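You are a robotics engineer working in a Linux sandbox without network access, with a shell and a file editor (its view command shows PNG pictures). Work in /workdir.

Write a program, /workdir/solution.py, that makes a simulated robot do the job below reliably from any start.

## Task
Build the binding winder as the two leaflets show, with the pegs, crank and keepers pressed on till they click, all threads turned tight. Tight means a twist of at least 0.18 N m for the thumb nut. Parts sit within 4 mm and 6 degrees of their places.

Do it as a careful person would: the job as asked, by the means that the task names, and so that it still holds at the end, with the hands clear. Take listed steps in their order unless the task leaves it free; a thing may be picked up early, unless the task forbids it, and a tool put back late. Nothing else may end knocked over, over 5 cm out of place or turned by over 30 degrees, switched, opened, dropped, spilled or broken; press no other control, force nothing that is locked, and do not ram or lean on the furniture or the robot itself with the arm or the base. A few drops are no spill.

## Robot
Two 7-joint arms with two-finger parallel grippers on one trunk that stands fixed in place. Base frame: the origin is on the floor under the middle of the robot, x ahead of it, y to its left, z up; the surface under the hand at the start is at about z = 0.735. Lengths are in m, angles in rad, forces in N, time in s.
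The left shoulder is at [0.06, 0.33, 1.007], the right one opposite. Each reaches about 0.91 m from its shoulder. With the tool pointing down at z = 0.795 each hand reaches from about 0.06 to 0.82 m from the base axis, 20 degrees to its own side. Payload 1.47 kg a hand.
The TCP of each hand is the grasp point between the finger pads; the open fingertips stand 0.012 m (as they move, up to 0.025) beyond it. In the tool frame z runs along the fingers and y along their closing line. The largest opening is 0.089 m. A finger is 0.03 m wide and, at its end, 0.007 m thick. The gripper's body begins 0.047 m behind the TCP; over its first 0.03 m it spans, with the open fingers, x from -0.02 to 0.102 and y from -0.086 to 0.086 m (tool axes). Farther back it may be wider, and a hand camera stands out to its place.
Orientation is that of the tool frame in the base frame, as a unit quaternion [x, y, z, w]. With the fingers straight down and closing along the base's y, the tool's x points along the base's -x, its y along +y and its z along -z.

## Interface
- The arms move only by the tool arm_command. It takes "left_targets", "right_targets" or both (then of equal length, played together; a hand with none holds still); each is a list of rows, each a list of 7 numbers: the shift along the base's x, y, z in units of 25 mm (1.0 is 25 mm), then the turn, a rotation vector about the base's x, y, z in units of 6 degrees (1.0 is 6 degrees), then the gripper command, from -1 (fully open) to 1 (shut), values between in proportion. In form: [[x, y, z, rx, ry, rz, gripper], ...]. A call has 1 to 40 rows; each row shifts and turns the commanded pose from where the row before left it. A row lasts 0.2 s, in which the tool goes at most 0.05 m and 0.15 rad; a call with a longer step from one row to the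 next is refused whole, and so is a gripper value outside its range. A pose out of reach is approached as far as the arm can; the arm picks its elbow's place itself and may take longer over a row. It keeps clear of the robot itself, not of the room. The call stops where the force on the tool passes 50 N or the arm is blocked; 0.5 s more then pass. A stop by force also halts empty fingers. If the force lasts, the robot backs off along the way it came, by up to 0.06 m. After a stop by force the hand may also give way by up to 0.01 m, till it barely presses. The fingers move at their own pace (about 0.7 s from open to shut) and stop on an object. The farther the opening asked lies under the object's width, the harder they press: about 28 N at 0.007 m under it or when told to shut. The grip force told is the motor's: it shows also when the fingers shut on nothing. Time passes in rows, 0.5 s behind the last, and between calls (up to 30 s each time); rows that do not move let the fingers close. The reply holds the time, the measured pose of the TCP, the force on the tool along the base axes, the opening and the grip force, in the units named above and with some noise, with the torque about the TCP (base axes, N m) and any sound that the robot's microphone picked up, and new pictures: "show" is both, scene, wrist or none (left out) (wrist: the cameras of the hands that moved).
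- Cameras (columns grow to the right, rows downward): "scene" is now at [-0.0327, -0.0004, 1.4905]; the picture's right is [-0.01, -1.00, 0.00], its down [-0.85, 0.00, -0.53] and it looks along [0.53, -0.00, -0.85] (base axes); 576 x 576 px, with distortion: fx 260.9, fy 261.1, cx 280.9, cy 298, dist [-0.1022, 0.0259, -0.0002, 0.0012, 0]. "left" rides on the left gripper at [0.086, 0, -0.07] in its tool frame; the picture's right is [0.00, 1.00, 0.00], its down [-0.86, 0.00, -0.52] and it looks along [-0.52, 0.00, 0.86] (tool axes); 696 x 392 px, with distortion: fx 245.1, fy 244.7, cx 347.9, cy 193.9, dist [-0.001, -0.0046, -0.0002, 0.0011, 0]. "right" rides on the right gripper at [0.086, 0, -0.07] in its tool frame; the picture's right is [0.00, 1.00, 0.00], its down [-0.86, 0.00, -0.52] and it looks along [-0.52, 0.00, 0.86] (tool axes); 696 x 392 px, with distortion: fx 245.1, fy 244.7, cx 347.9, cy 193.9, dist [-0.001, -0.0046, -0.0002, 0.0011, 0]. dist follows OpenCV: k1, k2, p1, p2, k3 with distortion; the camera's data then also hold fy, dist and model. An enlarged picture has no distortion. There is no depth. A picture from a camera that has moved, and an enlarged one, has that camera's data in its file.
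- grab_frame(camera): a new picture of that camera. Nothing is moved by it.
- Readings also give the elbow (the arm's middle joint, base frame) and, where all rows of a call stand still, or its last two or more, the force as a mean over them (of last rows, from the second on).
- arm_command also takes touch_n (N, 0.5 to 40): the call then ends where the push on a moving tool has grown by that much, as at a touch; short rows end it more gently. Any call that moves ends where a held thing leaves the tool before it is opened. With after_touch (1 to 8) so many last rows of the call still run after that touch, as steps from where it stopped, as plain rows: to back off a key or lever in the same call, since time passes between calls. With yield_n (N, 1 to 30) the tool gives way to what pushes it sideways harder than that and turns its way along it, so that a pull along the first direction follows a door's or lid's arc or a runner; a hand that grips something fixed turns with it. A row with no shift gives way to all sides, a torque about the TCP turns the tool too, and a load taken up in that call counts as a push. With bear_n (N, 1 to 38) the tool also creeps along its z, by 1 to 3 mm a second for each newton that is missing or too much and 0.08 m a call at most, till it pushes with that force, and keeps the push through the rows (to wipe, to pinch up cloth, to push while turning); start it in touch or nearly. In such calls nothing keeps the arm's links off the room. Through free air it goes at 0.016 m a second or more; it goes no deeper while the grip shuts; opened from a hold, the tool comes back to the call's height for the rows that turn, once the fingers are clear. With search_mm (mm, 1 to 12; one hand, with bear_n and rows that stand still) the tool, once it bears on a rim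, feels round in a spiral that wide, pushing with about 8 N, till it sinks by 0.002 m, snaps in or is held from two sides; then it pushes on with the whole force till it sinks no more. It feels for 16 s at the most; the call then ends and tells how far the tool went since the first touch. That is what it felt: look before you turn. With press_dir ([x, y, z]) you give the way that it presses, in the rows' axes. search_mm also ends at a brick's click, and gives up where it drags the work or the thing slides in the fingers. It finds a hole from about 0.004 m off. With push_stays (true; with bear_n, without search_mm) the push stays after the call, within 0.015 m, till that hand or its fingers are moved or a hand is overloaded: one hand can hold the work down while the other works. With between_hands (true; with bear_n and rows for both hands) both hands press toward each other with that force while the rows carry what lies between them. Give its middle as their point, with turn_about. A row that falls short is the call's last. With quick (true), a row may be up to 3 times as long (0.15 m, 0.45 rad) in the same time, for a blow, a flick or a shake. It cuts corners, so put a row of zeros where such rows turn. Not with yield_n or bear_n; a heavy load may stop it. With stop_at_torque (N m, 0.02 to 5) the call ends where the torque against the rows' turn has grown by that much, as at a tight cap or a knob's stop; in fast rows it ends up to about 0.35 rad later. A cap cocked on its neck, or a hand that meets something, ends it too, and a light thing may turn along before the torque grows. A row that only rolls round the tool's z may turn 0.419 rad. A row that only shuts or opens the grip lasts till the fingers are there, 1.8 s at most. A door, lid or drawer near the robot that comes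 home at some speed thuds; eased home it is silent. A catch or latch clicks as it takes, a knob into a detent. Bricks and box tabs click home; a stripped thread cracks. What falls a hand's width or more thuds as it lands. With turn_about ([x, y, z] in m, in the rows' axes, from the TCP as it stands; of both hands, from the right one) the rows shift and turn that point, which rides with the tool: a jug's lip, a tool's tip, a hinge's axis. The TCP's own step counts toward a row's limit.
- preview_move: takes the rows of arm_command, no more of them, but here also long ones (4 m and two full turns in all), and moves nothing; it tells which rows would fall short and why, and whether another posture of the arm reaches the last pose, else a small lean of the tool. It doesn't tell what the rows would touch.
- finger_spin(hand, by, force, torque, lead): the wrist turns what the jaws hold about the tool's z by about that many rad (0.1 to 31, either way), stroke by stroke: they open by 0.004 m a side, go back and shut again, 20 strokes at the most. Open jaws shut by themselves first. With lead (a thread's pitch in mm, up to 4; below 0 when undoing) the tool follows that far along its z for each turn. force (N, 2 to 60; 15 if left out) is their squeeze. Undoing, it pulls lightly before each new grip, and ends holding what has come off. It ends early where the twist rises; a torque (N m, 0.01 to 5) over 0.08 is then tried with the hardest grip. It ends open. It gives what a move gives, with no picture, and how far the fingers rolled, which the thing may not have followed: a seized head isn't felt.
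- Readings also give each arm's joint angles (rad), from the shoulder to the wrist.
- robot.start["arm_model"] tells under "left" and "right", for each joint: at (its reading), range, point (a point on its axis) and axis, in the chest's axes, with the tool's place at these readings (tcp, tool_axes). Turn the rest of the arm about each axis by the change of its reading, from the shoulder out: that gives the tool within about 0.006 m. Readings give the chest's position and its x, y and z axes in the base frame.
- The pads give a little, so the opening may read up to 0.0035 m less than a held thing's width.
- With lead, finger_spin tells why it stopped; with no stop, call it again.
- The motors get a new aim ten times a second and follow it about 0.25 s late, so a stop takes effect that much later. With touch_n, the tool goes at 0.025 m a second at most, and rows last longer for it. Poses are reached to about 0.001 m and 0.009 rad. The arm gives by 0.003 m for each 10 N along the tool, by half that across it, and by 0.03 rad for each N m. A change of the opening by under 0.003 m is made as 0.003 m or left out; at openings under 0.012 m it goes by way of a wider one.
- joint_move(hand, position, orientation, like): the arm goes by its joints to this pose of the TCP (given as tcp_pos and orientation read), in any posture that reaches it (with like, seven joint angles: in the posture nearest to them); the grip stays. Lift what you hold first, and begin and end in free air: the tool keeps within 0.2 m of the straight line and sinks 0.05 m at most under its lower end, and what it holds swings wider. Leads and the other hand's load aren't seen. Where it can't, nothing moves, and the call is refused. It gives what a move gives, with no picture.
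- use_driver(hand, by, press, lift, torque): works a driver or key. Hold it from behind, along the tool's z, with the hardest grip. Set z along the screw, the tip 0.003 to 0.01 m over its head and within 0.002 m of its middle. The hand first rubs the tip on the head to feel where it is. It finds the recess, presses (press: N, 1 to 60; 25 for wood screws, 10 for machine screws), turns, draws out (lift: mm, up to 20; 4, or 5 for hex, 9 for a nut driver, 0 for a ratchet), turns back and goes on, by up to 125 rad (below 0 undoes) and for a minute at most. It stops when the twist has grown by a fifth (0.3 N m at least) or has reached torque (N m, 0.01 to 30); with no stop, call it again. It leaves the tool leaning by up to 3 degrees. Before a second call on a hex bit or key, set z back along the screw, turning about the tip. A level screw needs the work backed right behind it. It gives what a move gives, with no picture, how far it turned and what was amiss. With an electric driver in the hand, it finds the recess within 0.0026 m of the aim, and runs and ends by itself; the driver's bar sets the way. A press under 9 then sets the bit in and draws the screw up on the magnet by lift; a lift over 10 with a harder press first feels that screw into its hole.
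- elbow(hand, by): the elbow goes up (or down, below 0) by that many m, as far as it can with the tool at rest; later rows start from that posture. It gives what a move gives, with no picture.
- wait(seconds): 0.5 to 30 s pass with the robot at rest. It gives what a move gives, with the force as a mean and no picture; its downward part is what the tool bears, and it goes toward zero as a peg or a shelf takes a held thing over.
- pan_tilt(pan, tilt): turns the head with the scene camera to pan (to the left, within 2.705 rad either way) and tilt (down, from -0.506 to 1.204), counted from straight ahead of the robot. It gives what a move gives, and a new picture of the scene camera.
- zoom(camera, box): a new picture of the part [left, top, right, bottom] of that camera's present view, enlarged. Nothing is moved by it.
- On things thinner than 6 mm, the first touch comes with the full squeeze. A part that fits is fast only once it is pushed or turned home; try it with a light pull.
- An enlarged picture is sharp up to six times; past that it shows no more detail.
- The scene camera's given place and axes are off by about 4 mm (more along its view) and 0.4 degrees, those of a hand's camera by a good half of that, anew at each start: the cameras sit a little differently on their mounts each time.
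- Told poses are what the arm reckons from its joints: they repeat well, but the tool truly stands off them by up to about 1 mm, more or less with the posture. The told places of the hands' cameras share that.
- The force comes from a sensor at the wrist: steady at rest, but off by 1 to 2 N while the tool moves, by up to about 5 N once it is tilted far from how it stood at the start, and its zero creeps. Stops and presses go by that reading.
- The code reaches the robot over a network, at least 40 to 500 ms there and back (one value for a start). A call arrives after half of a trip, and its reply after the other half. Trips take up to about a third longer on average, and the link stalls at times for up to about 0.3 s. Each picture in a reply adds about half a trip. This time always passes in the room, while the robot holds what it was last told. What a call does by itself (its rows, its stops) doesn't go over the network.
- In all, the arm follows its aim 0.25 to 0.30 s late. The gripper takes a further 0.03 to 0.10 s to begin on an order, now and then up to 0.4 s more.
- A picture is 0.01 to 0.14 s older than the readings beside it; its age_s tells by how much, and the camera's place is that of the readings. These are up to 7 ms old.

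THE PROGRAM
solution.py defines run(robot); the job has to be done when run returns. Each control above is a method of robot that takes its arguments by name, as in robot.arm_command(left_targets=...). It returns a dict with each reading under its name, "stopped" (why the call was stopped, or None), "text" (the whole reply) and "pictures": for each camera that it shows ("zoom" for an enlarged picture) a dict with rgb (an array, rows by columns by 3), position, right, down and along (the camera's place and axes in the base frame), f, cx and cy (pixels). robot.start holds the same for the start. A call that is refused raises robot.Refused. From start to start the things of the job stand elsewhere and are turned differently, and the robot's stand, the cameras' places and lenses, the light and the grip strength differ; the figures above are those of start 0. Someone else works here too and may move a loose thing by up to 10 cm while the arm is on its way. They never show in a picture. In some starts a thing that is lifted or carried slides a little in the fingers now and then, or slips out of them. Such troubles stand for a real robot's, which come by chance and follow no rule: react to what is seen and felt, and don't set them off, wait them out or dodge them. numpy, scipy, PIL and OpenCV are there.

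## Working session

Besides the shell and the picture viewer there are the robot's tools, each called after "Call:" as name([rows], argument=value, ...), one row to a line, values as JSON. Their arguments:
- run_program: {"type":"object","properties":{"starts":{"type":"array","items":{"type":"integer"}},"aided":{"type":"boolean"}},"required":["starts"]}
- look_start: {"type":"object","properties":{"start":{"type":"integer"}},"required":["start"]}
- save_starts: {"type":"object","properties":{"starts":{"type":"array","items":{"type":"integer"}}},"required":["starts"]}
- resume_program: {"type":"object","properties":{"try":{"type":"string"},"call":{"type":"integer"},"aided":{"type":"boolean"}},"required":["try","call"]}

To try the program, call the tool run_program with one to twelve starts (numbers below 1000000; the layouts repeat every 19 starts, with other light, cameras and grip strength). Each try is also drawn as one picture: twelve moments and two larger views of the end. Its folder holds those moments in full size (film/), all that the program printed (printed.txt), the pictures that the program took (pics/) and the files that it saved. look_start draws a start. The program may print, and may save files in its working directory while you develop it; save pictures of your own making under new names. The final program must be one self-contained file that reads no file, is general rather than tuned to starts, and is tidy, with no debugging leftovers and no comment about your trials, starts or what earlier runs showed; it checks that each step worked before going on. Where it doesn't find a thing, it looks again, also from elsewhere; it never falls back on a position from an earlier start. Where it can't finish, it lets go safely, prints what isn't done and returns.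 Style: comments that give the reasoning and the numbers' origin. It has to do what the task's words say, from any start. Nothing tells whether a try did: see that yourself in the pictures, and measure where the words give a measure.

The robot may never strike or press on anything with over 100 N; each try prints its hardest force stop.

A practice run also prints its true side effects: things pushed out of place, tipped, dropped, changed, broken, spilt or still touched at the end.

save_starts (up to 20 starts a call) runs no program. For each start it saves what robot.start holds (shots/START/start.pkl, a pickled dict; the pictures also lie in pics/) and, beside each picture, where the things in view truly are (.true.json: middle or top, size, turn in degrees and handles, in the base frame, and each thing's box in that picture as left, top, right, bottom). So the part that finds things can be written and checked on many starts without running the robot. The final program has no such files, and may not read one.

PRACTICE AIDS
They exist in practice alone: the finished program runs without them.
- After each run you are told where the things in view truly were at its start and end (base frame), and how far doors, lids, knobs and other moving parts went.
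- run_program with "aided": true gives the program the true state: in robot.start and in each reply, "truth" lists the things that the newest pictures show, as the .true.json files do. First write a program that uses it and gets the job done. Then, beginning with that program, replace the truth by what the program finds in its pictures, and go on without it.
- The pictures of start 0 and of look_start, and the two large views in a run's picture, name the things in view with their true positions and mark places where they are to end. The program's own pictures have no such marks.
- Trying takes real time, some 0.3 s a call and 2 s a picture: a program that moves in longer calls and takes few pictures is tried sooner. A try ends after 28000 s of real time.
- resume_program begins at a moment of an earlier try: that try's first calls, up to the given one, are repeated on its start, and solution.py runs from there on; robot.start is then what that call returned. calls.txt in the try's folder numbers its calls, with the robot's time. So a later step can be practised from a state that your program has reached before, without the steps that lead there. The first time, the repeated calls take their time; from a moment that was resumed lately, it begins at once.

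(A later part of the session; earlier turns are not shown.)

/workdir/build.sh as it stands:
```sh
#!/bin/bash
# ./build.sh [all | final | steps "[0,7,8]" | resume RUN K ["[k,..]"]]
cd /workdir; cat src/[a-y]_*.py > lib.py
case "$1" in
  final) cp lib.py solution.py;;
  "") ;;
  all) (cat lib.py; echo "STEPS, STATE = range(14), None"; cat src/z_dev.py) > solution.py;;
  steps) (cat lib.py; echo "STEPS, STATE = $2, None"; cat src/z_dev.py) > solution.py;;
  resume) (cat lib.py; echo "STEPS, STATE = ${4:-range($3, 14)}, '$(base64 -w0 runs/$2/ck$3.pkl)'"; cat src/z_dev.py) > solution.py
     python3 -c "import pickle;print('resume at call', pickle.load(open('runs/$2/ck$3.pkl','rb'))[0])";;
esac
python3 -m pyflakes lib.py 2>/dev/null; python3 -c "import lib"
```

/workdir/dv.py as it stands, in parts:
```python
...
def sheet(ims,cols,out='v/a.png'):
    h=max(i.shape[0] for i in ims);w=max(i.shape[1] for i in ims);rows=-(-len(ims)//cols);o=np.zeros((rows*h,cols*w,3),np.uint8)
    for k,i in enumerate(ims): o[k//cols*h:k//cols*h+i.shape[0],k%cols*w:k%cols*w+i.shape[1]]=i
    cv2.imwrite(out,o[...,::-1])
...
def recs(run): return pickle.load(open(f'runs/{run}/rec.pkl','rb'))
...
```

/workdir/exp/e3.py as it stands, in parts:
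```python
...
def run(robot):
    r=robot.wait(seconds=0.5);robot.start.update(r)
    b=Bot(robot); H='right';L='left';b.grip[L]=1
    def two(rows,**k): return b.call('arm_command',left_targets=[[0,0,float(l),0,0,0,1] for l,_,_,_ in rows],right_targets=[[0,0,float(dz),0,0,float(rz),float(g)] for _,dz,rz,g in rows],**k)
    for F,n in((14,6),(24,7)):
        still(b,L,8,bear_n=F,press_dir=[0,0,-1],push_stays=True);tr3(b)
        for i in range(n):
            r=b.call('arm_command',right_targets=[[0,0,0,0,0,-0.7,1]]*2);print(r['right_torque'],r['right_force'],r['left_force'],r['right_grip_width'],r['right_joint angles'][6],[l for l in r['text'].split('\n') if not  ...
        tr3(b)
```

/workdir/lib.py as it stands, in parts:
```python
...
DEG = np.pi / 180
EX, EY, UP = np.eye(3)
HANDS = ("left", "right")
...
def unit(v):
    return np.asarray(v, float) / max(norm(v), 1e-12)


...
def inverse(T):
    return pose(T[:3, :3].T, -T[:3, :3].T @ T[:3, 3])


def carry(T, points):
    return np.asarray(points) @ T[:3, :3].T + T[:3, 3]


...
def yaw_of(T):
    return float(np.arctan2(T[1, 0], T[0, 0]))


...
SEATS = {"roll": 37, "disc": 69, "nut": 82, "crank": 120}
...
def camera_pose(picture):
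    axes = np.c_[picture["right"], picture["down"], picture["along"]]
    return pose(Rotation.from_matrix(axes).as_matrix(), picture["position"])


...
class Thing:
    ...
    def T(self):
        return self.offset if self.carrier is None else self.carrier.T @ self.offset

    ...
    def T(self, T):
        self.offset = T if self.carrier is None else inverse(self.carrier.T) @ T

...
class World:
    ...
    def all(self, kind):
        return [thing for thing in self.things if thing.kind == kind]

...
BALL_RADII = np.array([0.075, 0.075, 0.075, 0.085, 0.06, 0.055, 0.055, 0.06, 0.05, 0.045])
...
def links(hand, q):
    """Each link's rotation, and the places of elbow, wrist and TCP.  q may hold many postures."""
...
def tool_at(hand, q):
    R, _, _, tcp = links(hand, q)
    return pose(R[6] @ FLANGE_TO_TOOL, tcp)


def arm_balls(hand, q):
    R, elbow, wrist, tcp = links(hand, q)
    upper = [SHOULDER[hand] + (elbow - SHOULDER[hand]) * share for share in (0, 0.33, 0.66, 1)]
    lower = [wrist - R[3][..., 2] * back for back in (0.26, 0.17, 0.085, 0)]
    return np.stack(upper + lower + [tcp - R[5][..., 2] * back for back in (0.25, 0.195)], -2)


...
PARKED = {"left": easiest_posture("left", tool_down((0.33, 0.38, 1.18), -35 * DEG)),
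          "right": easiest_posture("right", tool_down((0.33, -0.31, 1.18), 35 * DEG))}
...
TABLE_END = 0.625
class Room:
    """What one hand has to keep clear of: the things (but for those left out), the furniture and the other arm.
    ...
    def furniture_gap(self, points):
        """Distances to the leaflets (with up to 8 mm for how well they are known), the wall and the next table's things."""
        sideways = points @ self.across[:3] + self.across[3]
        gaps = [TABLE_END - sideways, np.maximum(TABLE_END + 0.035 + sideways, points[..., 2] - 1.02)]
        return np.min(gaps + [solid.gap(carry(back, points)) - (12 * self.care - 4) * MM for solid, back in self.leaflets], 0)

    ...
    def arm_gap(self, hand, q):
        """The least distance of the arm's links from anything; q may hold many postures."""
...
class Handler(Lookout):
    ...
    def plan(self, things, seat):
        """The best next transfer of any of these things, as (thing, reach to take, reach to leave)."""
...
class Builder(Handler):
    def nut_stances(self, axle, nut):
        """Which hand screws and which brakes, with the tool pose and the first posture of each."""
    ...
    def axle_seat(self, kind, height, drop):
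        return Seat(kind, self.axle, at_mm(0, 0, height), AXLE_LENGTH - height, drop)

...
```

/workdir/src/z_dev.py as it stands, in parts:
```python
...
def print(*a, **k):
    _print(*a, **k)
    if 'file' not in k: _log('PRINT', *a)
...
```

```bash
cd /workdir && cat src/h_grips.py; cat lg.py; cat ed.py
```

```text
# ---------------------------------------------------------------------------------------------
# Grips
# ---------------------------------------------------------------------------------------------

def patch(xs, ys, zs):
    """Points a millimetre apart in a box."""
    return np.stack(np.meshgrid(*[np.arange(low, high + 0.5) for low, high in (xs, ys, zs)]), -1).reshape(-1, 3) * MM


ON_AXIS = (0, 0)
# How a part can be pinched: the closing line, the width (mm), and where the pads can bear, midway between them.
PINCHES = {
    "axle": [(EY, 10, patch(ON_AXIS, ON_AXIS, (100, 132)))],
    "roll": [(EY, 56, patch(ON_AXIS, ON_AXIS, (1, 31)))],
    "disc": [(EY, 25, patch(ON_AXIS, ON_AXIS, (6, 13)))],
    "nut": [(heading(15 * DEG), 30, patch(ON_AXIS, ON_AXIS, (1, 12)))],
    "crank": [(EX, 57, patch((17.5, 17.5), ON_AXIS, (1, 13))), (EY, 22, patch(ON_AXIS, ON_AXIS, (1, 16))),
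              (UP, 17, patch((-7, 7), (-7, 7), (8.5, 8.5)))],
    "peg": [(EY, 12, patch(ON_AXIS, ON_AXIS, (20, 49))), (EY, 12, patch(ON_AXIS, ON_AXIS, (2, 16))),
            (UP, 63, patch((-1, 1), (-1, 1), (31.5, 31.5)))],
    "upright": [(EY, 44, patch((-10, 10), ON_AXIS, (40, 92))), (EX, 20, patch(ON_AXIS, (-22, 22), (40, 92)))],
    "keeper": [(EY, 44, patch((-8, 8), ON_AXIS, (11, 19))), (EX, 20, patch(ON_AXIS, (-20, 20), (11, 19)))],
    "reel": [(EY, 22, patch(ON_AXIS, ON_AXIS, (121, 136))),
             (UP, 42, np.vstack([circle(0, 0, 53, r, 72) for r in range(17, 45, 3)]) * MM)],
}
PAD_HALF_WIDTH, PAD_LENGTH = 14.5 * MM, 36 * MM
STAND_OFF = 0.08                # the hand comes in and leaves along its fingers, over this length


class Grips:
    """Ways to hold a kind of part, as (tool's pose in the part, width, cost, key shared by grips turned alike)."""

    def __init__(self, kind, grips, proven=False):
        self.kind, self.proven = kind, proven
        self.poses, self.widths, self.costs, self.keys = (np.array(column) for column in zip(*grips))
        self.tested = {}

    def clears(self, g, opening):
        """Whether the fingers get round the part at this opening, and close with only the pads touching it."""
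        if not self.proven and (g, opening) not in self.tested:
            skin = carry(inverse(self.poses[g]), SHAPES[self.kind].skin) - UP * MM
            self.tested[g, opening] = gripper(self.widths[g] + 3 * MM).gap(skin, MM) > 0.4 * MM and all(
                gripper(opening).gap(skin + UP * back * MM, MM) > 0.4 * MM for back in (0, 12, 25, 45))
        return self.proven or self.tested[g, opening]

    def lowest(self, poses):
        """Height of the gripper's lowest corner, for each grip and each of the part's poses."""
        heights = self.poses[:, :3, 3] @ poses[:, 2, :3].T + poses[:, 2, 3]
        for key in np.unique(self.keys):
            alike = self.keys == key
            hull = gripper(self.widths[alike][0])
            heights[alike] += (hull.corners @ self.poses[alike][0, :3, :3].T @ poses[:, 2, :3].T
                               - hull.corner_margins[:, None]).min(0)
        return heights


@functools.lru_cache(maxsize=None)
def grips_for(kind):
    """All grips: from every 15 degrees round the closing line, at several depths and sideways shifts."""
    grips, keys = [], itertools.count()
    for closing, width, points in PINCHES[kind]:
        first = EX if closing is UP else -UP
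        for angle, flip in itertools.product(np.arange(24) * 15 * DEG, (1,) if kind in ROUND else (1, -1)):
            R, key = tool_pose((0, 0, 0), closing * flip, rot(closing * angle) @ first)[:3, :3], next(keys)
            local = points @ R
            start = np.array([local[:, 0].mean(), local[0, 1], local[:, 2].min()])
            for shift, depth in itertools.product((0, -6, 6, -11, 11), (3, 4.5, 6, 7.5, 9, 11, 14, 18, 23, 29)):
                tip = start + np.array([shift, 0, depth]) * MM
                across, behind = local[:, 0] - tip[0], tip[2] - local[:, 2]
                held = (np.abs(across) < PAD_HALF_WIDTH) & (behind > 0) & (behind < PAD_LENGTH)
                if held.sum() < 5 or behind[held].max() < 2.5 * MM:
                    continue
                # A hold is good if it is spread out, lies in the middle of the pads and is not just at their tips.
                spread = np.sqrt(12 * (across[held].var() + behind[held].var()))
                cost = 8 * MM / spread + 0.6 * (across[held].mean() / PAD_HALF_WIDTH) ** 2 + 2 * MM / behind[held].max()
                grips.append((pose(R, R @ (tip - UP * fingertip(width * MM))), width * MM, cost, key))
    return Grips(kind, grips)


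def equivalents(kind, T, taking, seated):
    """The poses that are as good as T.  A round part's two ends are told apart when it is taken."""
    spins = [spin(a * 15 * DEG) for a in range(24 if kind in ROUND or (seated and kind == "crank") else 1)]
    twins = TWINS.get(kind, []) if taking or kind not in ROUND else []
    return [T @ twin @ S for twin in [np.eye(4), *twins] for S in spins]


# ---------------------------------------------------------------------------------------------
# Planning how a part gets from one place to another
# ---------------------------------------------------------------------------------------------

FAIR_COST = 6.0                 # easy transfers cost under 3; over this the arm is strained or the room is tight


class Seat:
    """A part's place on its carrier.  It goes on along the carrier's z, touching over the last travel mm;
    it may be let go up to drop mm short, where the fingers have no room to go on."""

    def __init__(self, kind, carrier, offset, travel, drop=0):
        self.kind, self.carrier, self.offset, self.travel, self.drop = kind, carrier, offset, travel * MM, drop * MM

    @property
    def T(self):
        return self.carrier.T @ self.offset

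    @property
    def axis(self):
        return self.carrier.T[:3, 2]


class Reach:
    """How a hand gets to a part's place: the tool's poses on the way, and the posture to begin in."""

    def __init__(self, site, g, v, opening, path, q, cost):
        self.hand, self.seat, self.grip, self.width = site.hand, site.seat, site.grips.poses[g], site.grips.widths[g]
        self.part, self.short, self.care = site.poses[v], site.shorts[v], site.room.care
        self.opening, self.path, self.q, self.cost = opening, path, q, cost


class Site:
    """A place where one hand takes a part or leaves it, and which of the grips can be used there."""

    def __init__(self, room, hand, grips, T, taking, seat=None, near=None):
        self.room, self.hand, self.grips, self.taking, self.seat, self.near = room, hand, grips, taking, seat, near
        self.rise = seat.axis * (seat.travel + 0.035) if seat else UP * 0.06
        poses = equivalents(grips.kind, T, taking, seat is not None)
        # A part that has slid up between the fingers may no longer reach the board before they do.
        drop = 0 if taking else seat.drop if seat else 4 * MM * grips.proven
        shorts = [0, drop] if drop else [0]
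        self.poses = np.array([shifted(P, unit(self.rise) * short) for short in shorts for P in poses])
        self.shorts = np.repeat(shorts, len(poses))
        self.rough = self.rough_costs(min(BOARD_Z, carry(T, SHAPES[grips.kind].corners)[:, 2].min()))
        self.found, self.out_of_reach = {}, set()

    def rough_costs(self, floor):
        """For every grip and pose: best with the fingers down, the camera looking down and the wrist well in reach."""
        tools = self.poses[None] @ self.grips.poses[:, None]
        tilt = np.arccos(np.clip(-tools[..., 2, 2], -1, 1))
        sight = np.arccos(np.clip(-tools[..., 2, :3] @ unit(UP * 0.02 - CAMERA_MOUNT[:3, 3]), -1, 1))
        stretch = np.linalg.norm(tools[..., :3, 3] - WRIST[2] * tools[..., :3, 2] - SHOULDER[self.hand], axis=-1)
        costs = 0.4 * tilt ** 2 + 3 * np.maximum(0, sight - 55 * DEG) ** 2 + 40 * np.maximum(0, stretch - 0.55) ** 2 \
            + 40 * np.maximum(0, 0.3 - stretch) ** 2 + 40 * self.shorts
        if self.seat:
            # Seen from straight behind, a part hides its own leading end.
            costs += 10 * np.maximum(0, 20 * DEG - sight) ** 2
        if self.near is not None:
            turn = np.einsum("...ij,ij", tools[..., :3, :3], tool_at(self.hand, self.near)[:3, :3])
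            costs += 3 * (3 - turn)
        return np.where((tilt < 97 * DEG) & (stretch < 0.71) & (self.grips.lowest(self.poses) > floor + self.room.care * MM), costs, np.inf)

    def reach(self, g, v):
        room, grips = self.room, self.grips
        T, width = self.poses[v] @ grips.poses[g], grips.widths[g]
        floor = room.floor_gap(gripper(width), T)
        if floor < (0.1 + 0.9 * room.care) * MM or (grips.keys[g], v) in self.out_of_reach:
            return None
        way_in = [shifted(T, -T[:3, 2] * back) for back in (0, 0.02, 0.045, STAND_OFF)]
        way_up = [shifted(T, self.rise * share) for share in (0.2, 0.5, 1)]
        for spare, penalty in ((16 * MM, 0), (7 * MM, 0.5)):
            opening = min(width + spare, FULL_OPENING)
            gap = room.way_gap([(gripper(opening), P) for P in way_in] + [(gripper(width), P) for P in way_up])
            if gap > 0 and grips.clears(g, opening):
                break
        else:
            return None
        path = [way_in[-1], T, way_up[-1]] if self.taking else [way_up[-1], T, way_in[-1]]
        posture = room.posture(self.hand, path, self.near)
        if posture is None:
            self.out_of_reach.add((grips.keys[g], v))
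            return None
        cost = self.rough[g, v] + penalty + 4 * MM / gap - 0.4 + 0.5 * MM / floor + 0.6 * posture[1]
        return Reach(self, g, v, opening, path, posture[0], cost)

    def best(self, g):
        """The best reach with this grip, or None."""
        if g not in self.found:
            order = [v for v in np.argsort(self.rough[g]) if np.isfinite(self.rough[g, v])]
            # Neighbouring turns are much alike: after the very best, every third is looked at first.
            order = order[:2] + order[2::3] + order[3::3] + order[4::3]
            reaches = itertools.islice(filter(None, (self.reach(g, v) for v in order)), 6)
            self.found[g] = min(reaches, key=lambda reach: reach.cost, default=None)
        return self.found[g]


def best_pair(take, leave, limit=np.inf, patience=30):
    """The cheapest grip that serves at both sites, as (cost, reach to take, reach to leave); None if none is under the limit."""
    grips, best, tried = take.grips, None, dict.fromkeys(take.grips.keys, 0)
    bounds = grips.costs + take.rough.min(1) + leave.rough.min(1)
    for g in np.argsort(bounds):
        if bounds[g] >= limit or not patience:
            break
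        if tried[grips.keys[g]] < 3 and grips.clears(g, min(grips.widths[g] + 16 * MM, FULL_OPENING)) \
                and take.best(g) and leave.best(g):
            patience -= 1
            tried[grips.keys[g]] += 1
            cost = grips.costs[g] + take.best(g).cost + leave.best(g).cost
            if cost < limit:
                best, limit = (cost, take.best(g), leave.best(g)), cost
    return best


def free_spots(world, thing, count):
    """Places on the board with room for the thing, well apart, the roomiest near the middle first."""
    grid = carry(world.board, patch((-33, 33), (-12, 12), (0.9, 0.9)) * 10)
    others = np.vstack([carry(other.T, other.shape.skin[::5]) for other in world.things if other is not thing]
                       + [carry(T, along_edges(solid.edges, 0.02)[0]) for solid, T in world.leaflets])
    room = cKDTree(others[:, :2]).query(grid[:, :2])[0] - thing.shape.radius
    edge = (np.array([0.38, 0.17]) - np.abs(carry(inverse(world.board), grid)[:, :2])).min(1) - thing.shape.radius
    merit = np.where((room > 0.015) & (edge > 0), np.minimum(room, 0.07) - 0.15 * np.linalg.norm(
        grid[:, :2] - (0.42, 0), axis=1), -np.inf)
    spots = []
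    while len(spots) < count and np.isfinite(merit.max()):
        spots.append(grid[merit.argmax()])
        merit[np.linalg.norm(grid - spots[-1], axis=1) < 0.1] = -np.inf
    return spots


def stopovers(world, thing, spots=4):
    """Poses in which a part can be set down on its way."""
    shape, kind = thing.shape, thing.kind
    # Where it can, a part is set down the way up in which it is to go on; a peg or the axle would topple.
    ups = {"peg": RESTS["peg"][:1], "axle": RESTS["axle"][1:], "crank": RESTS["crank"][:3], "reel": RESTS["reel"][:1],
           "upright": RESTS["upright"][:2], "keeper": RESTS["keeper"]}.get(kind, RESTS[kind][:1])
    for spot, up in itertools.product(free_spots(world, thing, spots), ups):
        for yaw in range(0, 1 if kind in ROUND and up[2] > 0.99 else 360, 45):
            R = rot(UP * yaw * DEG) @ swing(up, UP)
            middle = R @ shape.centre
            yield pose(R, spot - (middle[0], middle[1], (shape.corners @ R[2]).min()))


def plan_transfer(world, thing, seat, rooms):
    """How to take the thing next and where to leave it: on its seat if that goes well, or else at a stopover.

    rooms holds each hand's Room.
    """
    grips = grips_for(thing.kind)
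    takes = {hand: Site(rooms[hand], hand, grips, thing.T, True, thing.seat) for hand in HANDS}
    seats = {hand: Site(rooms[hand], hand, grips, seat.T, False, seat) for hand in HANDS}

    def cheapest(sites, targets, limit, patience):
        best = None
        for hand in HANDS:
            best = best_pair(sites[hand], targets[hand], best[0] if best else limit, patience) or best
        return best

    best = cheapest(takes, seats, np.inf, 30)
    if best and best[0] < FAIR_COST:
        return best
    # A stopover counts by the dearer of its two legs, and has to be clearly better.
    limit, blind = best[0] - 1 if best else np.inf, []
    for T in stopovers(world, thing):
        first = cheapest(takes, {hand: Site(rooms[hand], hand, grips, T, False) for hand in HANDS}, limit, 3)
        if first:
            second = cheapest({hand: Site(rooms[hand], hand, grips, T, True) for hand in HANDS}, seats, limit, 3)
            if second:
                best, limit = first, max(first[0], second[0])
                if limit < FAIR_COST - 1:
                    break
            else:
                blind.append(first)
    # With no way in two legs, any stopover that turns the part over is a step forward.
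    turning = [leg for leg in blind if angle_between(leg[2].part[2, :3], leg[1].part[2, :3]) > 30 * DEG]
    return best or min(turning or blind, key=lambda leg: leg[0], default=None)
import sys,re
# lg.py RUN [from to] [-a] : compact log; without -a plain moves are left out
a=[x for x in sys.argv[1:] if x[0]!='-'];full='-a' in sys.argv;lo,hi=(int(a[1]),int(a[2])) if len(a)>2 else (0,99999);stock='-s' in sys.argv
for l in open(f'runs/{a[0]}/log.txt'):
    m=re.match(r'\s*(\d+)\s+([\d.]+) (.*)',l)
    if not m: print(l.rstrip()[:200]);continue
    n,t,r=int(m[1]),m[2],m[3]
    if not lo<=n<=hi: continue
    if r.startswith('   .'):
        if not full and not re.search('heard|stopped|bear_n|search|since',r): continue
    elif r.startswith('      ') and not stock: continue
    r=r.replace("the force on the tool changed by as much as was asked; the commanded pose now lies on the row's line, as far along as the tool got",'TOUCH').replace('; the commanded pose is now the measured one','')
    r=re.sub(r'\((left|right) hand\)','',r);r=re.sub(r"[{}']|measure_|truth ",'',r);r=re.sub(r'\s+',' ',r).replace('[ ','[').replace(' ]',']')
    r=re.sub(r' Tz -?0\.0\d? ',' ',r) if 'roll' not in r and '-t' not in sys.argv else r
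    if '-v' not in sys.argv: r=re.sub(r' turn \[[^\]]*\]| \d+s(?= |$)','',r)
    print(n,r.strip()[:230])
import glob
def _p(p): return glob.glob('/workdir/src/'+p+'*')[0]
def sub(p,*pairs):
    p=_p(p);s=open(p).read()
    for a,b in zip(pairs[::2],pairs[1::2]):
        assert s.count(a)==1,(p,s.count(a),a[:80])
        s=s.replace(a,b)
    open(p,'w').write(s)
def between(p,a,b,new):
    """replace from the start of a up to (not including) b"""
    p=_p(p);s=open(p).read();assert s.count(a)==1,(s.count(a),a);i=s.index(a);j=s.index(b,i+1) if b else len(s);open(p,'w').write(s[:i]+new+s[j:])
```

```bash
cd /workdir; python3 lg.py 019_start3 470 560 | cut -c1-200 | head -60
```

```text
474 . a r 3 [546. 42.6 837.6] F [0.0, 0.6, 21.2] w 0.0 heard: snap
477 M65 standing peg True share 0.87 moved [-0.6 -1. -8.4] seat off [-0.1 -0. 3.4] | off [0.3 1.1 3.1] tilt 0.8/3 yaw -88.7/-124.0
477 STEP 9 set the left upright in real 1373
477 PLAN M66 upright l w20 tilt14 az-155 c0.0 short0 open36 care1 -> l w20 tilt15 az-50 c0.1 short0 open36 care1 seat real 1376
477 TAKE upright
481 M67 refind upright True share 0.79 moved [-0.8 -1.3 0.1] | off [-0.7 -0.6 0.1] tilt 0.3/0 yaw 115.2/115.0
490 INSERT upright
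491 . j l 0 [454.8 194.2 938.2] F [-0.4, -2.0, 0.2] w 0.0 dq 0.92 stopped : the held thing left the tool
491 PRINT Trying again: the left arm was stopped on its way: stopped : the held thing left the tool
492 TAKE_STOCK
499 M68 refind base True share 0.80 moved [0.3 0.1 -0.] | off [-0.1 0.3 0.1] tilt 0.1/0 yaw 39.2/39.0
499 M69 refind block True share 0.75 moved [0.1 -0. -0.4]
499 PLAN M70 upright l w20 tilt15 az75 c0.1 short0 open36 care1 -> l w20 tilt15 az-51 c0.0 short0 open36 care1 seat real 1434
499 TAKE upright
502 M71 refind upright True share 0.63 moved [0.2 -0.6 -0.2] | off [-0.4 -0.5 -0.3] tilt 0.3/0 yaw -14.7/166.0
511 INSERT upright
521 M72 load upright share 0.64 moved [-0.4 -0.3 0.] | off [0.3 0.3 -0.3] tilt 0.8/0 yaw -140.8/39.0
521 M73 flat base share 0.83 moved [-0.5 -0.5 -0.4] | off [-0.5 -0.2 -0.2] tilt 0.4/0 yaw 39.1/39.0
527 . a l 17 touch_n: 4 [437.3 70.7 839.9] F [0.5, 0.5, 0.1] w 20.0 stopped in row 17 : TOUCH
531 M74 standing upright True share 0.69 moved [-0.5 -0.5 -0.4] seat off [-0.5 -0.2 -0.] | off [-0.9 -0.3 -0.6] tilt 0.7/0 yaw -141.0/39.0
531 STEP 10 set the right upright in real 1512
531 PLAN M75 upright l w44 tilt19 az95 c0.7 short0 open60 care1 -> l w44 tilt60 az-135 c0.6 short0 open60 care1 stopover real 1520
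531 TAKE upright
535 M76 refind upright False share 0.63 moved [0. 0. 0.] | off [-0.5 0.2 1.6] tilt 78.5/76 yaw 133.3/-51.0
539 M77 refind upright False share 0.77 moved [0. 0. 0.] | off [-0.5 0.2 1.6] tilt 78.5/76 yaw 133.3/-51.0
539 PRINT Trying again: the upright is not where it was
540 TAKE_STOCK
547 M78 refind base True share 0.76 moved [0.2 0.4 0.3] | off [-0.4 0.1 0.1] tilt 0.1/0 yaw 39.4/39.0
547 M79 refind block True share 0.74 moved [-0. 0. 0.]
547 PLAN M80 upright l w44 tilt20 az95 c0.9 short0 open60 care1 -> l w44 tilt60 az-135 c0.6 short0 open60 care1 stopover real 1584
547 TAKE upright
550 M81 refind upright False share 0.63 moved [0. 0. 0.] | off [-1. 0.1 1.9] tilt 79.2/76 yaw 134.5/-51.0
554 M82 refind upright False share 0.80 moved [0. 0. 0.] | off [-1. 0.1 1.9] tilt 79.2/76 yaw 134.5/-51.0
554 PRINT Trying again: the upright is not where it was
555 TAKE_STOCK
```

```bash
cd /workdir && python3 lg.py 019_start4 172 190 -a | cut -c1-220; echo; python3 lg.py 019_start3 132 150 -a | cut -c1-200; python3 lg.py 019_start9 148 160 -a | cut -c1-200
```

```text
172 M26 standing nut True share 0.88 moved [-0.3 -0.7 0.9] seat off [0.3 0.1 1.4] | off [-1.3 0.9 -0.3] tilt 0.6/0 yaw -145.3/155.0
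172 STEP 5 turn the thumb nut tight real 537
172 SCREW_NUT axle+disc nut
173 . j l 0 [557.8 -91.2 929.6] F [0.1, -0.6, 0.1] w 45.7 dq 0.04
174 . a l 2 [557.8 -91.2 929.5] F [0.1, -0.5, 0.1] w 42.8
177 M27 flat block share 0.91 moved [0.1 -0.4 0.3] | off [-0.8 0.4 0.1] tilt 0.1/0 yaw 90.6/-90.0
177 M28 standing axle+disc True share 0.75 moved [-0.3 -0.2 0.9] seat off [0.4 0.4 -0.6] | off [-0.7 0.1 -0.4] tilt 0.7/0 yaw -84.7/24.0
177 M29 standing nut True share 0.81 moved [-0. 0.1 -2.4] seat off [0.3 0.2 8.] | off [-0.4 -0.4 -1.5] tilt 0.9/0 yaw -145.4/155.0
178 . a l 4 [557.7 -92.6 894.9] F [0.1, -0.4, -0.3] w 42.8
179 . a l 9 touch_n: 6 [557.5 -91.7 859.8] F [0.9, -0.1, -0.1] w 42.8
180 . a l 1 [557.4 -92.9 859.4] F [-0.2, -0.3, -0.3] w 31.0
181 . a l 2 [556.7 -91.6 859.5] F [-0.5, -0.8, 0.5] w 31.0
182 . a r 1 [330.1 -310.1 1180.1] F [-0.2, 0.0, -0.6] w 0.0
183 . j r 0 [485. -230. 1039.6] F [-0.5, -0.2, -0.4] w 0.0 dq 0.07
184 . j r 0 [571.6 -202.2 885.2] F [-0.4, -0.2, -0.7] w 0.0 dq 0.36 the right forearm leant on something, up to 22 N stops so far: 1 stopped : the arm was blocked
184 PRINT Trying again: the right arm was stopped on its way: stopped : the arm was blocked
185 . a l 1 [556.8 -91.5 859.5] F [0.1, -0.4, -0.1] w 40.3 stops so far: 1
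186 . a l 7 [557. -92.2 919.8] F [0.2, -0.3, -0.2] w 40.3 stops so far: 1
187 . a r 7 [582.6 -230. 910.7] F [-0.5, -0.3, -1.1] w 0.0 the right forearm leant on something, up to 55 N hardest press of base, trunk or arm so far: 54 N stops so far: 2 stopped in row 7 : the arm was blocked (forearm
187 TAKE_STOCK
188 . j l 0 [329. 380.3 1180.3] F [-0.4, -0.9, 0.0] w 40.3 dq 0.03 hardest press of base, trunk or arm so far: 54 N stops so far: 2
189 . j r 0 [468.1 -247.9 1077.3] F [-0.5, -0.2, -0.3] w 0.0 dq 0.02 hardest press of base, trunk or arm so far: 54 N stops so far: 2
190 . j r 0 [329.7 -309.6 1180.] F [-0.3, -0.1, -0.5] w 0.0 dq 0.05 hardest press of base, trunk or arm so far: 54 N stops so far: 2

132 . a r 2 [455.3 -189.8 849.8] F [-0.4, -0.3, -0.1] w 41.6
133 . a r 3 [455.1 -190.1 870.2] F [-0.3, -0.2, 0.0] w 41.6
134 . a r 4 [455. -189.9 930.2] F [-0.2, -0.3, -0.1] w 41.6
135 M20 standing disc True share 0.84 moved [0.2 -0.3 0.3] seat off [-0.7 0.2 -0.3] | off [-0.2 0.6 0.4] tilt 0.7/0 yaw 103.4/-126.0
135 STEP 4 put the thumb nut on real 419
135 PLAN M21 nut r w30 tilt0 az-46 c0.3 short0 open46 care1 -> r w30 tilt0 az31 c0.0 short0 open46 care1 seat real 421
135 TAKE nut
136 . j r 0 [330.4 82.3 1011.7] F [-0.2, -0.5, 0.2] w 41.6 dq 0.23
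137 . j r 0 [330.3 82.5 851.2] F [-0.5, -0.3, -0.1] w 41.6 dq 0.02
138 . a r 2 [330.5 82.6 851.5] F [-0.4, -0.4, 0.1] w 45.6
139 M22 refind nut True share 0.78 moved [0.1 -0.4 0.1] | off [-0.1 -0. 0.] tilt 0.2/0 yaw 5.0/-86.0
140 . a r 1 [330.8 81.6 851.7] F [-0.2, -0.1, 0.1] w 45.6
141 . a r 4 [330.8 82.4 816.3] F [0.0, -0.3, -0.1] w 45.6
142 . a r 2 [330.8 82.4 816.6] F [-0.1, -0.3, 0.1] w 45.6
143 . a r 2 [330.8 82.4 816.5] F [-0.1, -0.3, 0.2] w 45.6
144 . a r 9 touch_n: 6 [331.3 82.5 776.6] F [-0.3, -0.2, 0.5] w 45.6
145 . a r 4 touch_n: 4 [330.2 82.2 771.3] F [-0.2, -0.2, 0.3] w 45.6
146 . a r 1 [330.4 82.4 771.6] F [-0.1, -0.1, 0.3] w 0.0
146 PRINT Trying again: the fingers did not close on the nut as meant
147 . a r 6 [331. 82.7 831.8] F [0.0, -0.2, 0.1] w 0.0
147 TAKE_STOCK
148 . j r 0 [433.5 -120.8 1029.4] F [-0.2, -0.4, -0.2] w 0.0 dq 0.01
149 . j r 0 [329.7 -310.6 1180.1] F [-0.1, -0.4, 0.2] w 0.0 dq 0.05
148 . a l 2 [434.3 420. 851.2] F [-0.4, 0.8, -0.6] w 45.6 hardest press of base, trunk or arm so far: 40 N
149 M25 refind nut True share 0.71 moved [-0.9 -0.5 0.] | off [-0.2 -0.3 0.] tilt 0.1/0 yaw -1.6/-127.0
150 . a l 1 [434.1 420.2 852.5] F [-0.2, 0.8, -0.5] w 45.6 hardest press of base, trunk or arm so far: 40 N
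151 . a l 4 [433.5 419.9 816.1] F [0.0, 0.4, -0.4] w 45.6 hardest press of base, trunk or arm so far: 40 N
152 . a l 2 [433.6 419.9 816.4] F [-0.1, 0.4, -0.4] w 45.6 hardest press of base, trunk or arm so far: 40 N
153 . a l 2 [433.5 420.1 816.4] F [-0.1, 0.6, -0.3] w 45.6 hardest press of base, trunk or arm so far: 40 N
154 . a l 2 [433.3 420. 816.6] F [0.0, 0.6, -0.7] w 45.6 hardest press of base, trunk or arm so far: 40 N
155 . a l 9 touch_n: 6 [434. 419.3 776.2] F [-0.2, 0.9, -0.4] w 45.6 hardest press of base, trunk or arm so far: 40 N
156 . a l 4 touch_n: 4 [433.4 419.4 772.4] F [-0.2, 0.4, -0.4] w 45.6 hardest press of base, trunk or arm so far: 40 N
157 . a l 1 [433.4 420.1 772.5] F [0.1, 0.6, -0.5] w 0.0 hardest press of base, trunk or arm so far: 40 N
157 PRINT Trying again: the fingers did not close on the nut as meant
158 . a l 7 [434.1 420.7 832.5] F [-0.1, 0.4, -0.7] w 0.0 hardest press of base, trunk or arm so far: 40 N
158 TAKE_STOCK
159 . j l 0 [329.9 380.1 1180.3] F [0.0, 0.7, -0.4] w 0.0 dq 0.03 hardest press of base, trunk or arm so far: 40 N
```

```bash
cd /workdir && grep -H "leant" runs/01[4-9]*/log.txt | sed 's/hardest.*//' | cut -c1-200; python3 lg.py 019_start9 147 175 -s | grep -i "nut" | cut -c1-170; python3 lg.py 019_start3 147 165 -s | grep -i "nut" | cut -c1-170
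```

```text
runs/019_start4/log.txt:   3   11.0    . j r 0  [ 401.4 -256.1 1102. ] F [0.1, -0.2, -0.1] Tz 0.0 w 88.9 dq 0.04 the right forearm leant on something, up to 12 N
runs/019_start4/log.txt: 184  342.2    . j r 0  [ 571.6 -202.2  885.2] F [-0.4, -0.2, -0.7] Tz -0.06 w 0.0 dq 0.36 the right forearm leant on something, up to 22 N stops so far: 1 stopped (right hand)
runs/019_start4/log.txt: 187  348.2    . a r 7  [ 582.6 -230.   910.7] F [-0.5, -0.3, -1.1] Tz -0.09 w 0.0 the right forearm leant on something, up to 55 N 
runs/019_start5/log.txt: 300  505.9    . a l 1  [489.8 -58.5 891.3] F [-0.1, -0.7, -0.5] Tz -0.03 w 0.0 the left forearm leant on something, up to 5 N
runs/019_start9/log.txt: 107  189.9    . j r 0  [ 256.4 -163.   857.1] F [-0.1, -0.5, -0.5] Tz 0.0 w 25.7 dq 0.01 the right forearm leant on something, up to 42 N 
runs/019_start9/log.txt: 108  191.5    . a r 2  [ 255.4 -163.7  856.6] F [0.0, -0.4, -0.4] Tz 0.0 w 41.7 the right forearm leant on something, up to 40 N 
runs/019_start9/log.txt: 110  193.1    . a r 1  [ 259.5 -163.4  855.9] F [-0.1, -0.4, -0.5] Tz 0.0 w 41.7 the right forearm leant on something, up to 35 N 
149 M25 refind nut True share 0.71 moved [-0.9 -0.5 0.] | off [-0.2 -0.3 0.] tilt 0.1/0 yaw -1.6/-127.0
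157 PRINT Trying again: the fingers did not close on the nut as meant
165 nut [375.3 343.1 750.] | off [0.3 0.1 -0.] tilt 0.0/0 yaw -4.2/-127.0
165 PLAN M28 nut l w30 tilt0 az-145 c0.3 short0 open46 care1 -> l w30 tilt0 az-180 c0.2 short0 open46 care1 seat real 493
165 TAKE nut
168 M29 refind nut True share 0.72 moved [-1.2 -0.6 0.1] | off [-0.9 -0.5 0.1] tilt 0.2/0 yaw -4.2/-127.0
155 nut [379.3 120.8 750.] | off [0.3 -0.2 -0.] tilt 0.0/0 yaw 6.8/-86.0
155 PLAN M25 nut r w30 tilt0 az-21 c0.3 short0 open46 care1 -> r w30 tilt0 az112 c0.0 short0 open46 care1 seat real 480
155 TAKE nut
159 M26 refind nut True share 0.80 moved [0.2 -0.2 0.1] | off [0.5 -0.4 0.1] tilt 0.2/0 yaw 6.8/-86.0
```

```bash
cd /workdir && ls runs/019_start4 | head -20; sed -n 183,187p runs/019_start4/calls.txt | cut -c1-420; cat rf.py; cat src/a_head.py | sed -n 1,125p | grep -n "^def \|^class \|^[A-Z_]* =" | cut -c1-140
```

```text
calls.txt
ck0.pkl
ck1.pkl
ck10.pkl
ck11.pkl
ck12.pkl
ck13.pkl
ck2.pkl
ck3.pkl
ck4.pkl
ck5.pkl
ck6.pkl
ck7.pkl
ck8.pkl
ck9.pkl
film
film.png
log.txt
pics
printed.txt
183 339.0 s joint_move
184 342.2 s joint_move
185 343.3 s arm_command
186 345.4 s arm_command
187 348.2 s arm_command
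from dv import *
import re,ast
def seg(p,a,b):
    t=np.clip(((p-a)@(b-a))/((b-a)@(b-a)),0,1);return np.linalg.norm(p-(a+t[:,None]*(b-a)),axis=1)
def metrics(h,q,w=0.03):
    R,el,wr,tcp=links(h,q);T=tool_at(h,q);G=carry(T,gripper(w).corners);B=arm_balls(h,q)
    col=lambda P:seg(P,SHOULDER[h]-0.3*UP,SHOULDER[h]+0.0*UP)
    tr=lambda P:seg(P,np.array([0,0,.6]),np.array([0,0,1.5]))
    return np.array([col(G).min(),(col(B[5:])-BALL_RADII[5:]).min(),seg(G,SHOULDER[h],el).min(),(seg(B[7:],SHOULDER[h],el)-BALL_RADII[7:]).min(),seg(G,el,wr).min(),tr(G).min(),(tr(B[1:])-BALL_RADII[1:]).min()])*1000
seen=set()
np.set_printoptions(precision=0,suppress=True)
print('            grip-col wrist-col grip-upper wrist-upper grip-fore grip-trunk arm-trunk')
for f in sorted(glob.glob('runs/0*/log.txt')):
    L=open(f).read().split('\n');h=None
    for i,l in enumerate(L):
        m=re.search(r'REFUSED.*?(\[.*?\]) (\[.*?\])',l)
        if m and m.groups() not in seen:
            seen.add(m.groups());a,b=[np.array(ast.literal_eval(x)) for x in m.groups()]
            # which hand: the one whose last logged tcp matches
            best=None
            for hh in HANDS:
                for p in L[max(0,i-60):i][::-1]:
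                    mm=re.search(r'\. [aj] %s .*?\[([^\]]*)\] F'%hh[0],p)
                    if mm: 
                        d=norm(np.array(mm.group(1).split(),float)/1000-tool_at(hh,a)[:3,3])
                        if best is None or d<best[0]: best=(d,hh)
                        break
            h=best[1];M=np.array([metrics(h,q) for q in between(a,b)])
            print(f[5:16],l[:4],h[0],'start',M[0],'min',M.min(0),'end',M[-1],'tcp',tool_at(h,b)[:3,3]*1000)
19:MM = 0.001
20:DEG = np.pi / 180
22:HANDS = ("left", "right")
23:TABLE_Z = 0.735                 # given with the task
24:BOARD_Z = TABLE_Z + 9 * MM      # top of the grey project board
27:class Setback(Exception):
31:class Refusal(Setback):
35:class GiveUp(Exception):
43:def norm(v):
47:def unit(v):
51:def rot(vector):
55:def rotvec(R):
59:def angle_between(a, b):
63:def swing(a, b):
71:def pose(R=None, p=(0, 0, 0)):
79:def at_mm(x, y, z):
83:def spin(angle):
87:def inverse(T):
91:def carry(T, points):
95:def shifted(T, shift):
99:def turned(T, R, about):
104:def yaw_of(T):
108:def heading(angle):
112:def wrap(angle):
116:def tool_pose(p, closing, along):
123:def tool_down(p, yaw):
```

```bash
cd /workdir && python3 lg.py 019_start9 100 114 -a | cut -c1-170; python3 lg.py 019_start5 294 303 -a | cut -c1-170; python3 lg.py 019_start4 0 6 -a | cut -c1-170; cat tr.py | head -20; cat tn.py | head -30
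```

```text
100 . a l 3 [440.4 -77.5 835.6] F [-0.9, 1.4, -0.1] w 71.0
101 . a l 4 [420.3 -54.8 888.1] F [-0.9, 1.2, 0.3] w 71.0
102 M14 standing roll True share 0.91 moved [0. 0. 0.5] seat off [-0.3 0.6 0.] | off [-0.3 1.5 -0.1] tilt 0.8/0 yaw 129.1/119.0
102 STEP 3 slide the disc on real 356
102 PLAN M15 disc r w25 tilt1 az122 c0.3 short0 open41 care1 -> r w25 tilt0 az44 c0.2 short0 open41 care1 seat real 356
102 TAKE disc
103 . j l 0 [419.6 -54.2 957.4] F [-0.6, 1.2, 0.0] w 71.0 dq 0.06
104 . j l 0 [329.7 380.1 1180.] F [0.0, 0.5, -0.2] w 71.0 dq 0.04
105 . j r 0 [330.7 -310.6 1341.1] F [-0.4, -0.6, -0.4] w 25.7 dq 0.03
106 . j r 0 [375.8 -178.7 1123.] F [-0.2, -0.6, -0.4] w 25.7 dq 0.01
107 . j r 0 [256.4 -163. 857.1] F [-0.1, -0.5, -0.5] w 25.7 dq 0.01 the right forearm leant on something, up to 42 N hardest press of base, trunk or arm so far: 40 N
108 . a r 2 [255.4 -163.7 856.6] F [0.0, -0.4, -0.4] w 41.7 the right forearm leant on something, up to 40 N hardest press of base, trunk or arm so far: 40 N
109 M16 refind disc True share 0.70 moved [1.5 -1.2 -0.9] | off [0.2 -0.1 0.4] tilt 1.4/0 yaw 0.8/179.0
110 . a r 1 [259.5 -163.4 855.9] F [-0.1, -0.4, -0.5] w 41.7 the right forearm leant on something, up to 35 N hardest press of base, trunk or arm so far: 40 N
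111 . a r 4 [257.9 -162.4 820.6] F [0.1, -0.5, -0.3] w 41.7 hardest press of base, trunk or arm so far: 40 N
112 . a r 2 [257.9 -163.3 821.] F [-0.2, -0.6, -0.4] w 41.7 hardest press of base, trunk or arm so far: 40 N
113 . a r 2 [257.9 -162.9 821.] F [-0.1, -0.6, -0.4] w 41.7 hardest press of base, trunk or arm so far: 40 N
114 . a r 9 touch_n: 6 [257.3 -163.1 778.7] F [0.1, -0.2, -0.3] w 41.7 hardest press of base, trunk or arm so far: 40 N
294 . a l 2 [548.2 -109.9 892.7] F [-0.3, -0.6, -0.3] w 56.8
295 . a l 16 touch_n: 4 [548.4 -110.4 873.4] F [-0.1, -0.4, 0.9] w 56.8 stopped in row 16 : TOUCH
296 . a l 2 [547.5 -110.5 873.1] F [-0.2, -0.6, -0.3] w 73.2
297 . a l 3 [533.4 -96.9 877.5] F [-0.1, -0.4, -0.3] w 73.2
298 . a l 4 [489.7 -58.3 891.1] F [0.0, -0.8, -0.4] w 73.2
299 M38 standing crank True share 0.78 moved [-0. -0.1 -0.6] seat off [0.2 0.3 -0.1] | off [-0. 0.1 -0.5] tilt 0.4/0 yaw 48.6/48.0
299 PRESS crank
300 . a l 1 [489.8 -58.5 891.3] F [-0.1, -0.7, -0.5] w 0.0 the left forearm leant on something, up to 5 N
301 . j l 0 [489.2 -58.6 1051.9] F [-0.2, -0.7, -0.5] w 0.0 dq 0.01
302 . j l 0 [550.4 -136.1 966.8] F [0.0, 0.9, -0.4] w 0.0 dq 0.06
303 . a l 1 [550.4 -136.2 966.7] F [-0.2, 1.0, -0.1] w 0.0
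0 STEP 0 find the parts real 0
1 . j l 0 [416.4 294.6 1098.6] F [0.0, 0.1, -0.2] w 88.9 dq 0.01
2 . j l 0 [330.4 379.8 1180.6] F [-0.1, 0.2, 0.1] w 88.9 dq 0.04
3 . j r 0 [401.4 -256.1 1102.] F [0.1, -0.2, -0.1] w 88.9 dq 0.04 the right forearm leant on something, up to 12 N
4 . j r 0 [330.1 -309.9 1179.7] F [0.1, -0.2, 0.0] w 88.9 dq 0.05
import json,sys,pickle
def truth(s):
    seen=[]
    for c in ('scene','left','right'):
        for t in json.load(open(f'shots/{s}/pics/000_{c}.true.json'))['things']:
            if not any(t['name']==u['name'] and t['centre']==u['centre'] for u in seen): seen.append(t)
    return seen
if __name__=='__main__':
    from collections import defaultdict
    D=defaultdict(list)
    for s in range(19):
        for t in truth(s): D[t['name']].append((s,t))
    for n,l in D.items():
        print('==',n, {tuple(t['size']) for s,t in l})
        print(' | '.join(f"{s}: {t['centre'][0]:.3f} {t['centre'][1]:.3f} {t['centre'][2]:.3f} y{t['yaw']:.0f} t{t['tilt']}" for s,t in l))
from dv import *
class R:
    class Refused(Exception): pass
for l in LAYOUTS:
    R.start=pickle.load(open(f'shots/{l}/start.pkl','rb'));b=Builder(R);W=b.world=world_of(l);b.all_found=True
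    axle=W.all('axle')[0];s=Seat('axle',W.all('block')[0],at_mm(0,0,4),22);axle.put(s.T,s.carrier);b.seats[axle]=s;axle.kind='axle+disc'
    for k in('roll','disc'): W.things.remove(W.all(k)[0])
    nut=W.all('nut')[0];nut.put(axle.T@at_mm(0,0,91),axle);t0=time.time()
    try:
        w,q,B,bq=b.nut_stances(axle,nut);print(l,w.name,q,'brake az',round(np.arctan2(B[1,2],B[0,2])/DEG),round(angle_between(B[:3,2],-UP)/DEG),bq,round(time.time()-t0,1))
    except Setback as e: print(l,e)
```

View /workdir/runs/019_start4/film.png

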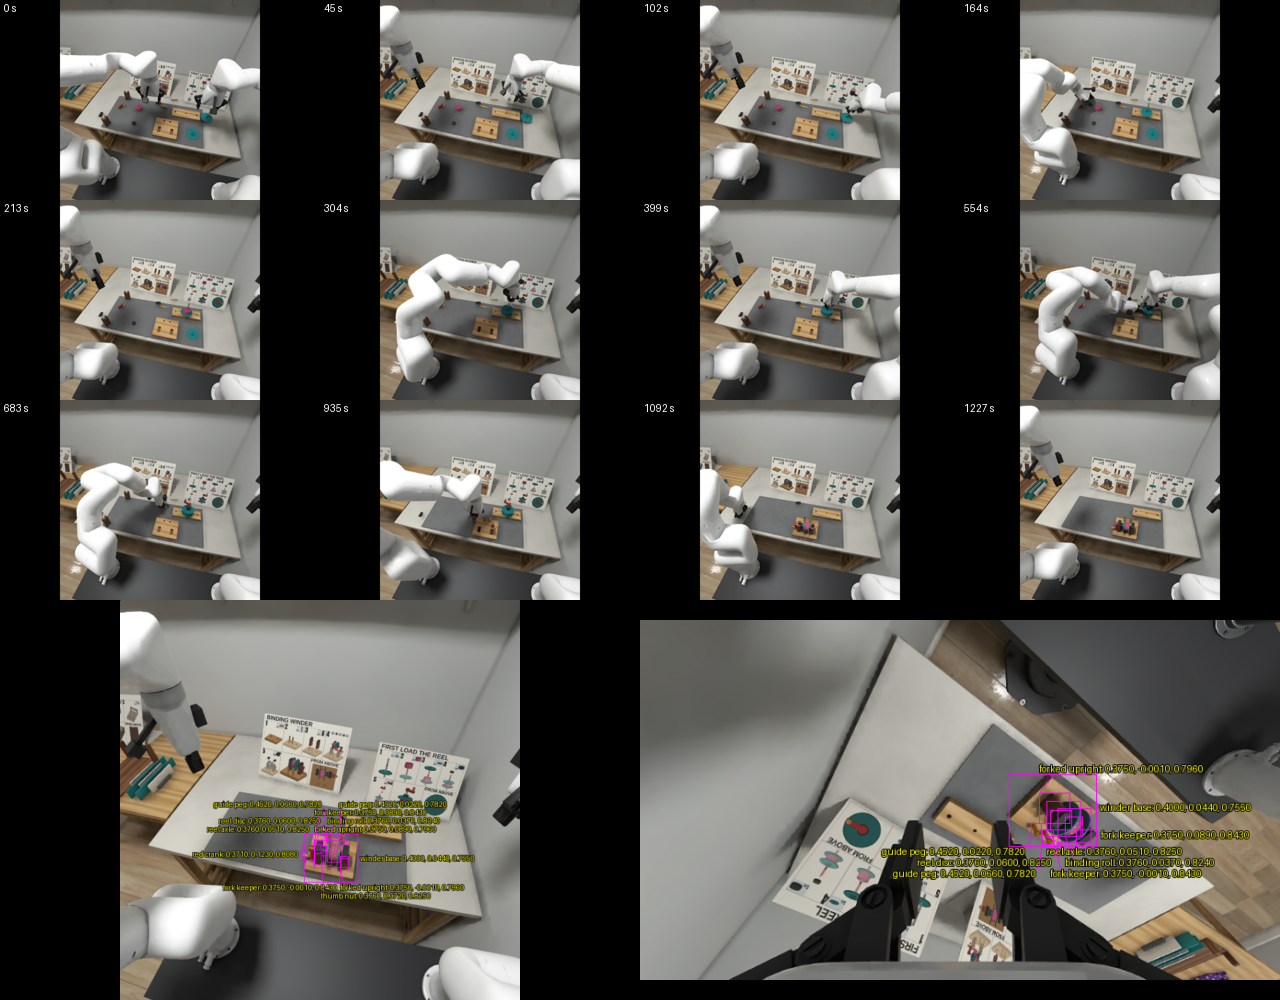

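```bash
cd /workdir && cat >> dv.py <<'EOF'
import types,zlib
def ck(run,k):
    """the Builder as it was before step k"""
    import lib
    M=sys.modules['ckmod']=types.ModuleType('ckmod')
    for c in ('Builder','Rig','Hand','World','Thing','Seat','Solid'): setattr(M,c,getattr(lib,c))
    return pickle.loads(zlib.decompress(pickle.load(open(f'runs/{run}/ck{k}.pkl','rb'))[1]))
EOF
cat > t21.py <<'EOF'
from dv import *
def rep(b,h,q,tag):
    room=Room(b.world);B=arm_balls(h,q);side=B@room.across[:3]+room.across[3]
    print(tag,'q',q,'tcp',tool_at(h,q)[:3,3]*1000);print('   wall',(TABLE_END-side-BALL_RADII)*1000);print('   furn',(room.furniture_gap(B)-BALL_RADII)*1000)
    R,el,wr,_=links(h,q);print('   elbow',el*1000,'wrist',wr*1000,'gap',room.arm_gap(h,q))
np.set_printoptions(precision=2,suppress=True,linewidth=160)
b=ck('019_start9',3);print('board',b.world.board[:3,3],yaw_of(b.world.board)/DEG)
t,take,leave=b.plan(b.world.all('disc'),b.axle_seat('disc',SEATS['disc'],6));rep(b,'right',take.q,'s9')
b=ck('019_start4',5);print('board',b.world.board[:3,3],yaw_of(b.world.board)/DEG)
w,q,B,bq=b.nut_stances(b.axle,b.world.all('nut')[0]);rep(b,'right',bq,'s4 brake');rep(b,'right',PARKED['right'],'s4 park')
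S=pickle.load(open('shots/4/start.pkl','rb'));q0=np.array(S['right_joint angles']);rep(b,'right',q0,'s4 start')
b=ck('019_start5',6);print('board',b.world.board[:3,3],yaw_of(b.world.board)/DEG)
r=recs('019_start5')[38];v=r['views'][0];print(v['camera'],v['T'][:3,3],r['after'][:3,3])
EOF
./build.sh; OMP_NUM_THREADS=1 python3 t21.py
```

```text
board [0.38 0.15 0.73] -89.61566498439872
s9 q [ 0.53 -0.62  0.18  2.92  0.17  0.84 -2.59] tcp [ 255.97 -163.94  856.65]
   wall [ 76.66  58.15  39.64  10.57 105.97 147.49 181.98 211.46 261.64 267.69]
   furn [ 76.66  58.15  39.64  10.57 105.97 147.49 181.98 211.46 261.64 267.69]
   elbow [ -54.33 -386.87 1275.89] wrist [ 194.71 -209.29 1103.38] gap 0.010566799297893018
board [0.48 0.15 0.73] -90.06210477651224
s4 brake q [-0.21  0.75  0.11  1.62  0.92  1.44 -0.84] tcp [ 586.   -198.45  833.12]
   wall [69.38 54.88 40.37 15.42 26.   27.43 24.05 15.68 11.4  63.73]
   furn [69.38 54.88 40.37 15.42 26.   27.43 24.05 15.68 11.4  63.73]
   elbow [ 293.43 -374.21 1186.33] wrist [ 587.12 -399.28  995.46] gap 0.011403482555659414
s4 park q [ 0.04 -0.6   0.02  1.96  0.01  1.79  2.59] tcp [ 330.   -310.   1180.01]
   wall [ 69.38  67.83  66.27  54.67  84.37  94.78  99.89 100.   114.68 119.68]
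   furn [ 69.38  67.83  66.27  54.67  84.37  94.78  99.89 100.   114.68 119.68]
   elbow [ -63.26 -334.58 1277.91] wrist [ 254.14 -314.59 1426.81] gap 0.054666905450050055
s4 start q [ 0.87 -0.27 -0.42  2.18 -0.12  1.22 -2.63] tcp [ 430.46 -171.3  1008.79]
   wall [ 69.38  56.43  43.48  20.14  87.79 133.88 172.68 206.49 253.49 258.49]
   furn [ 69.38  56.43  43.48  20.14  87.79 133.88 172.68 206.49 253.49 258.49]
   elbow [  55.2  -369.24 1302.03] wrist [ 363.78 -208.23 1255.52] gap 0.020138483016953826
board [0.47 0.11 0.73] -90.13565981196034
left [ 0.45 -0.02  0.99] [ 0.55 -0.14  0.87]
```

```bash
cd /workdir && cat > t22.py <<'EOF'
from dv import *
ims=[]
for s in (3,7,12,16):
    S=pickle.load(open(f'shots/{s}/start.pkl','rb'));p=S['pictures']['scene'];k=1.25
    im=cv2.resize(p['rgb'],None,fx=k*2,fy=k*2,interpolation=cv2.INTER_CUBIC);T=camera_pose(p)
    K=np.array([[p['f'],0,p['cx']],[0,p['f'],p['cy']],[0,0,1]])
    def pr(P):
        L=carry(inverse(T),np.atleast_2d(P));return (cv2.projectPoints(L,np.zeros(3),np.zeros(3),K,np.array(p['dist'],float))[0][:,0]+.5)*k*2,L
    for h in HANDS:
        q=np.array(S[h+'_joint angles']);B=arm_balls(h,q)
        for c,r in zip(B,BALL_RADII):
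            d=unit(c-T[:3,3]);a=unit(np.cross(d,UP));bb=np.cross(d,a);t=np.linspace(0,6.28,40)[:,None]
            px,L=pr(c+r*(np.cos(t)*a+np.sin(t)*bb))
            if (L[:,2]>0.03).all() and (np.abs(L[:,:2]/L[:,2:]).max()<2): cv2.polylines(im,[px.astype(np.int32)],True,(255,0,0),1,cv2.LINE_AA)
    ims.append(im[150:800])
sheet(ims[:2],1)
EOF
python3 t22.py
```

```text
(no output)
```

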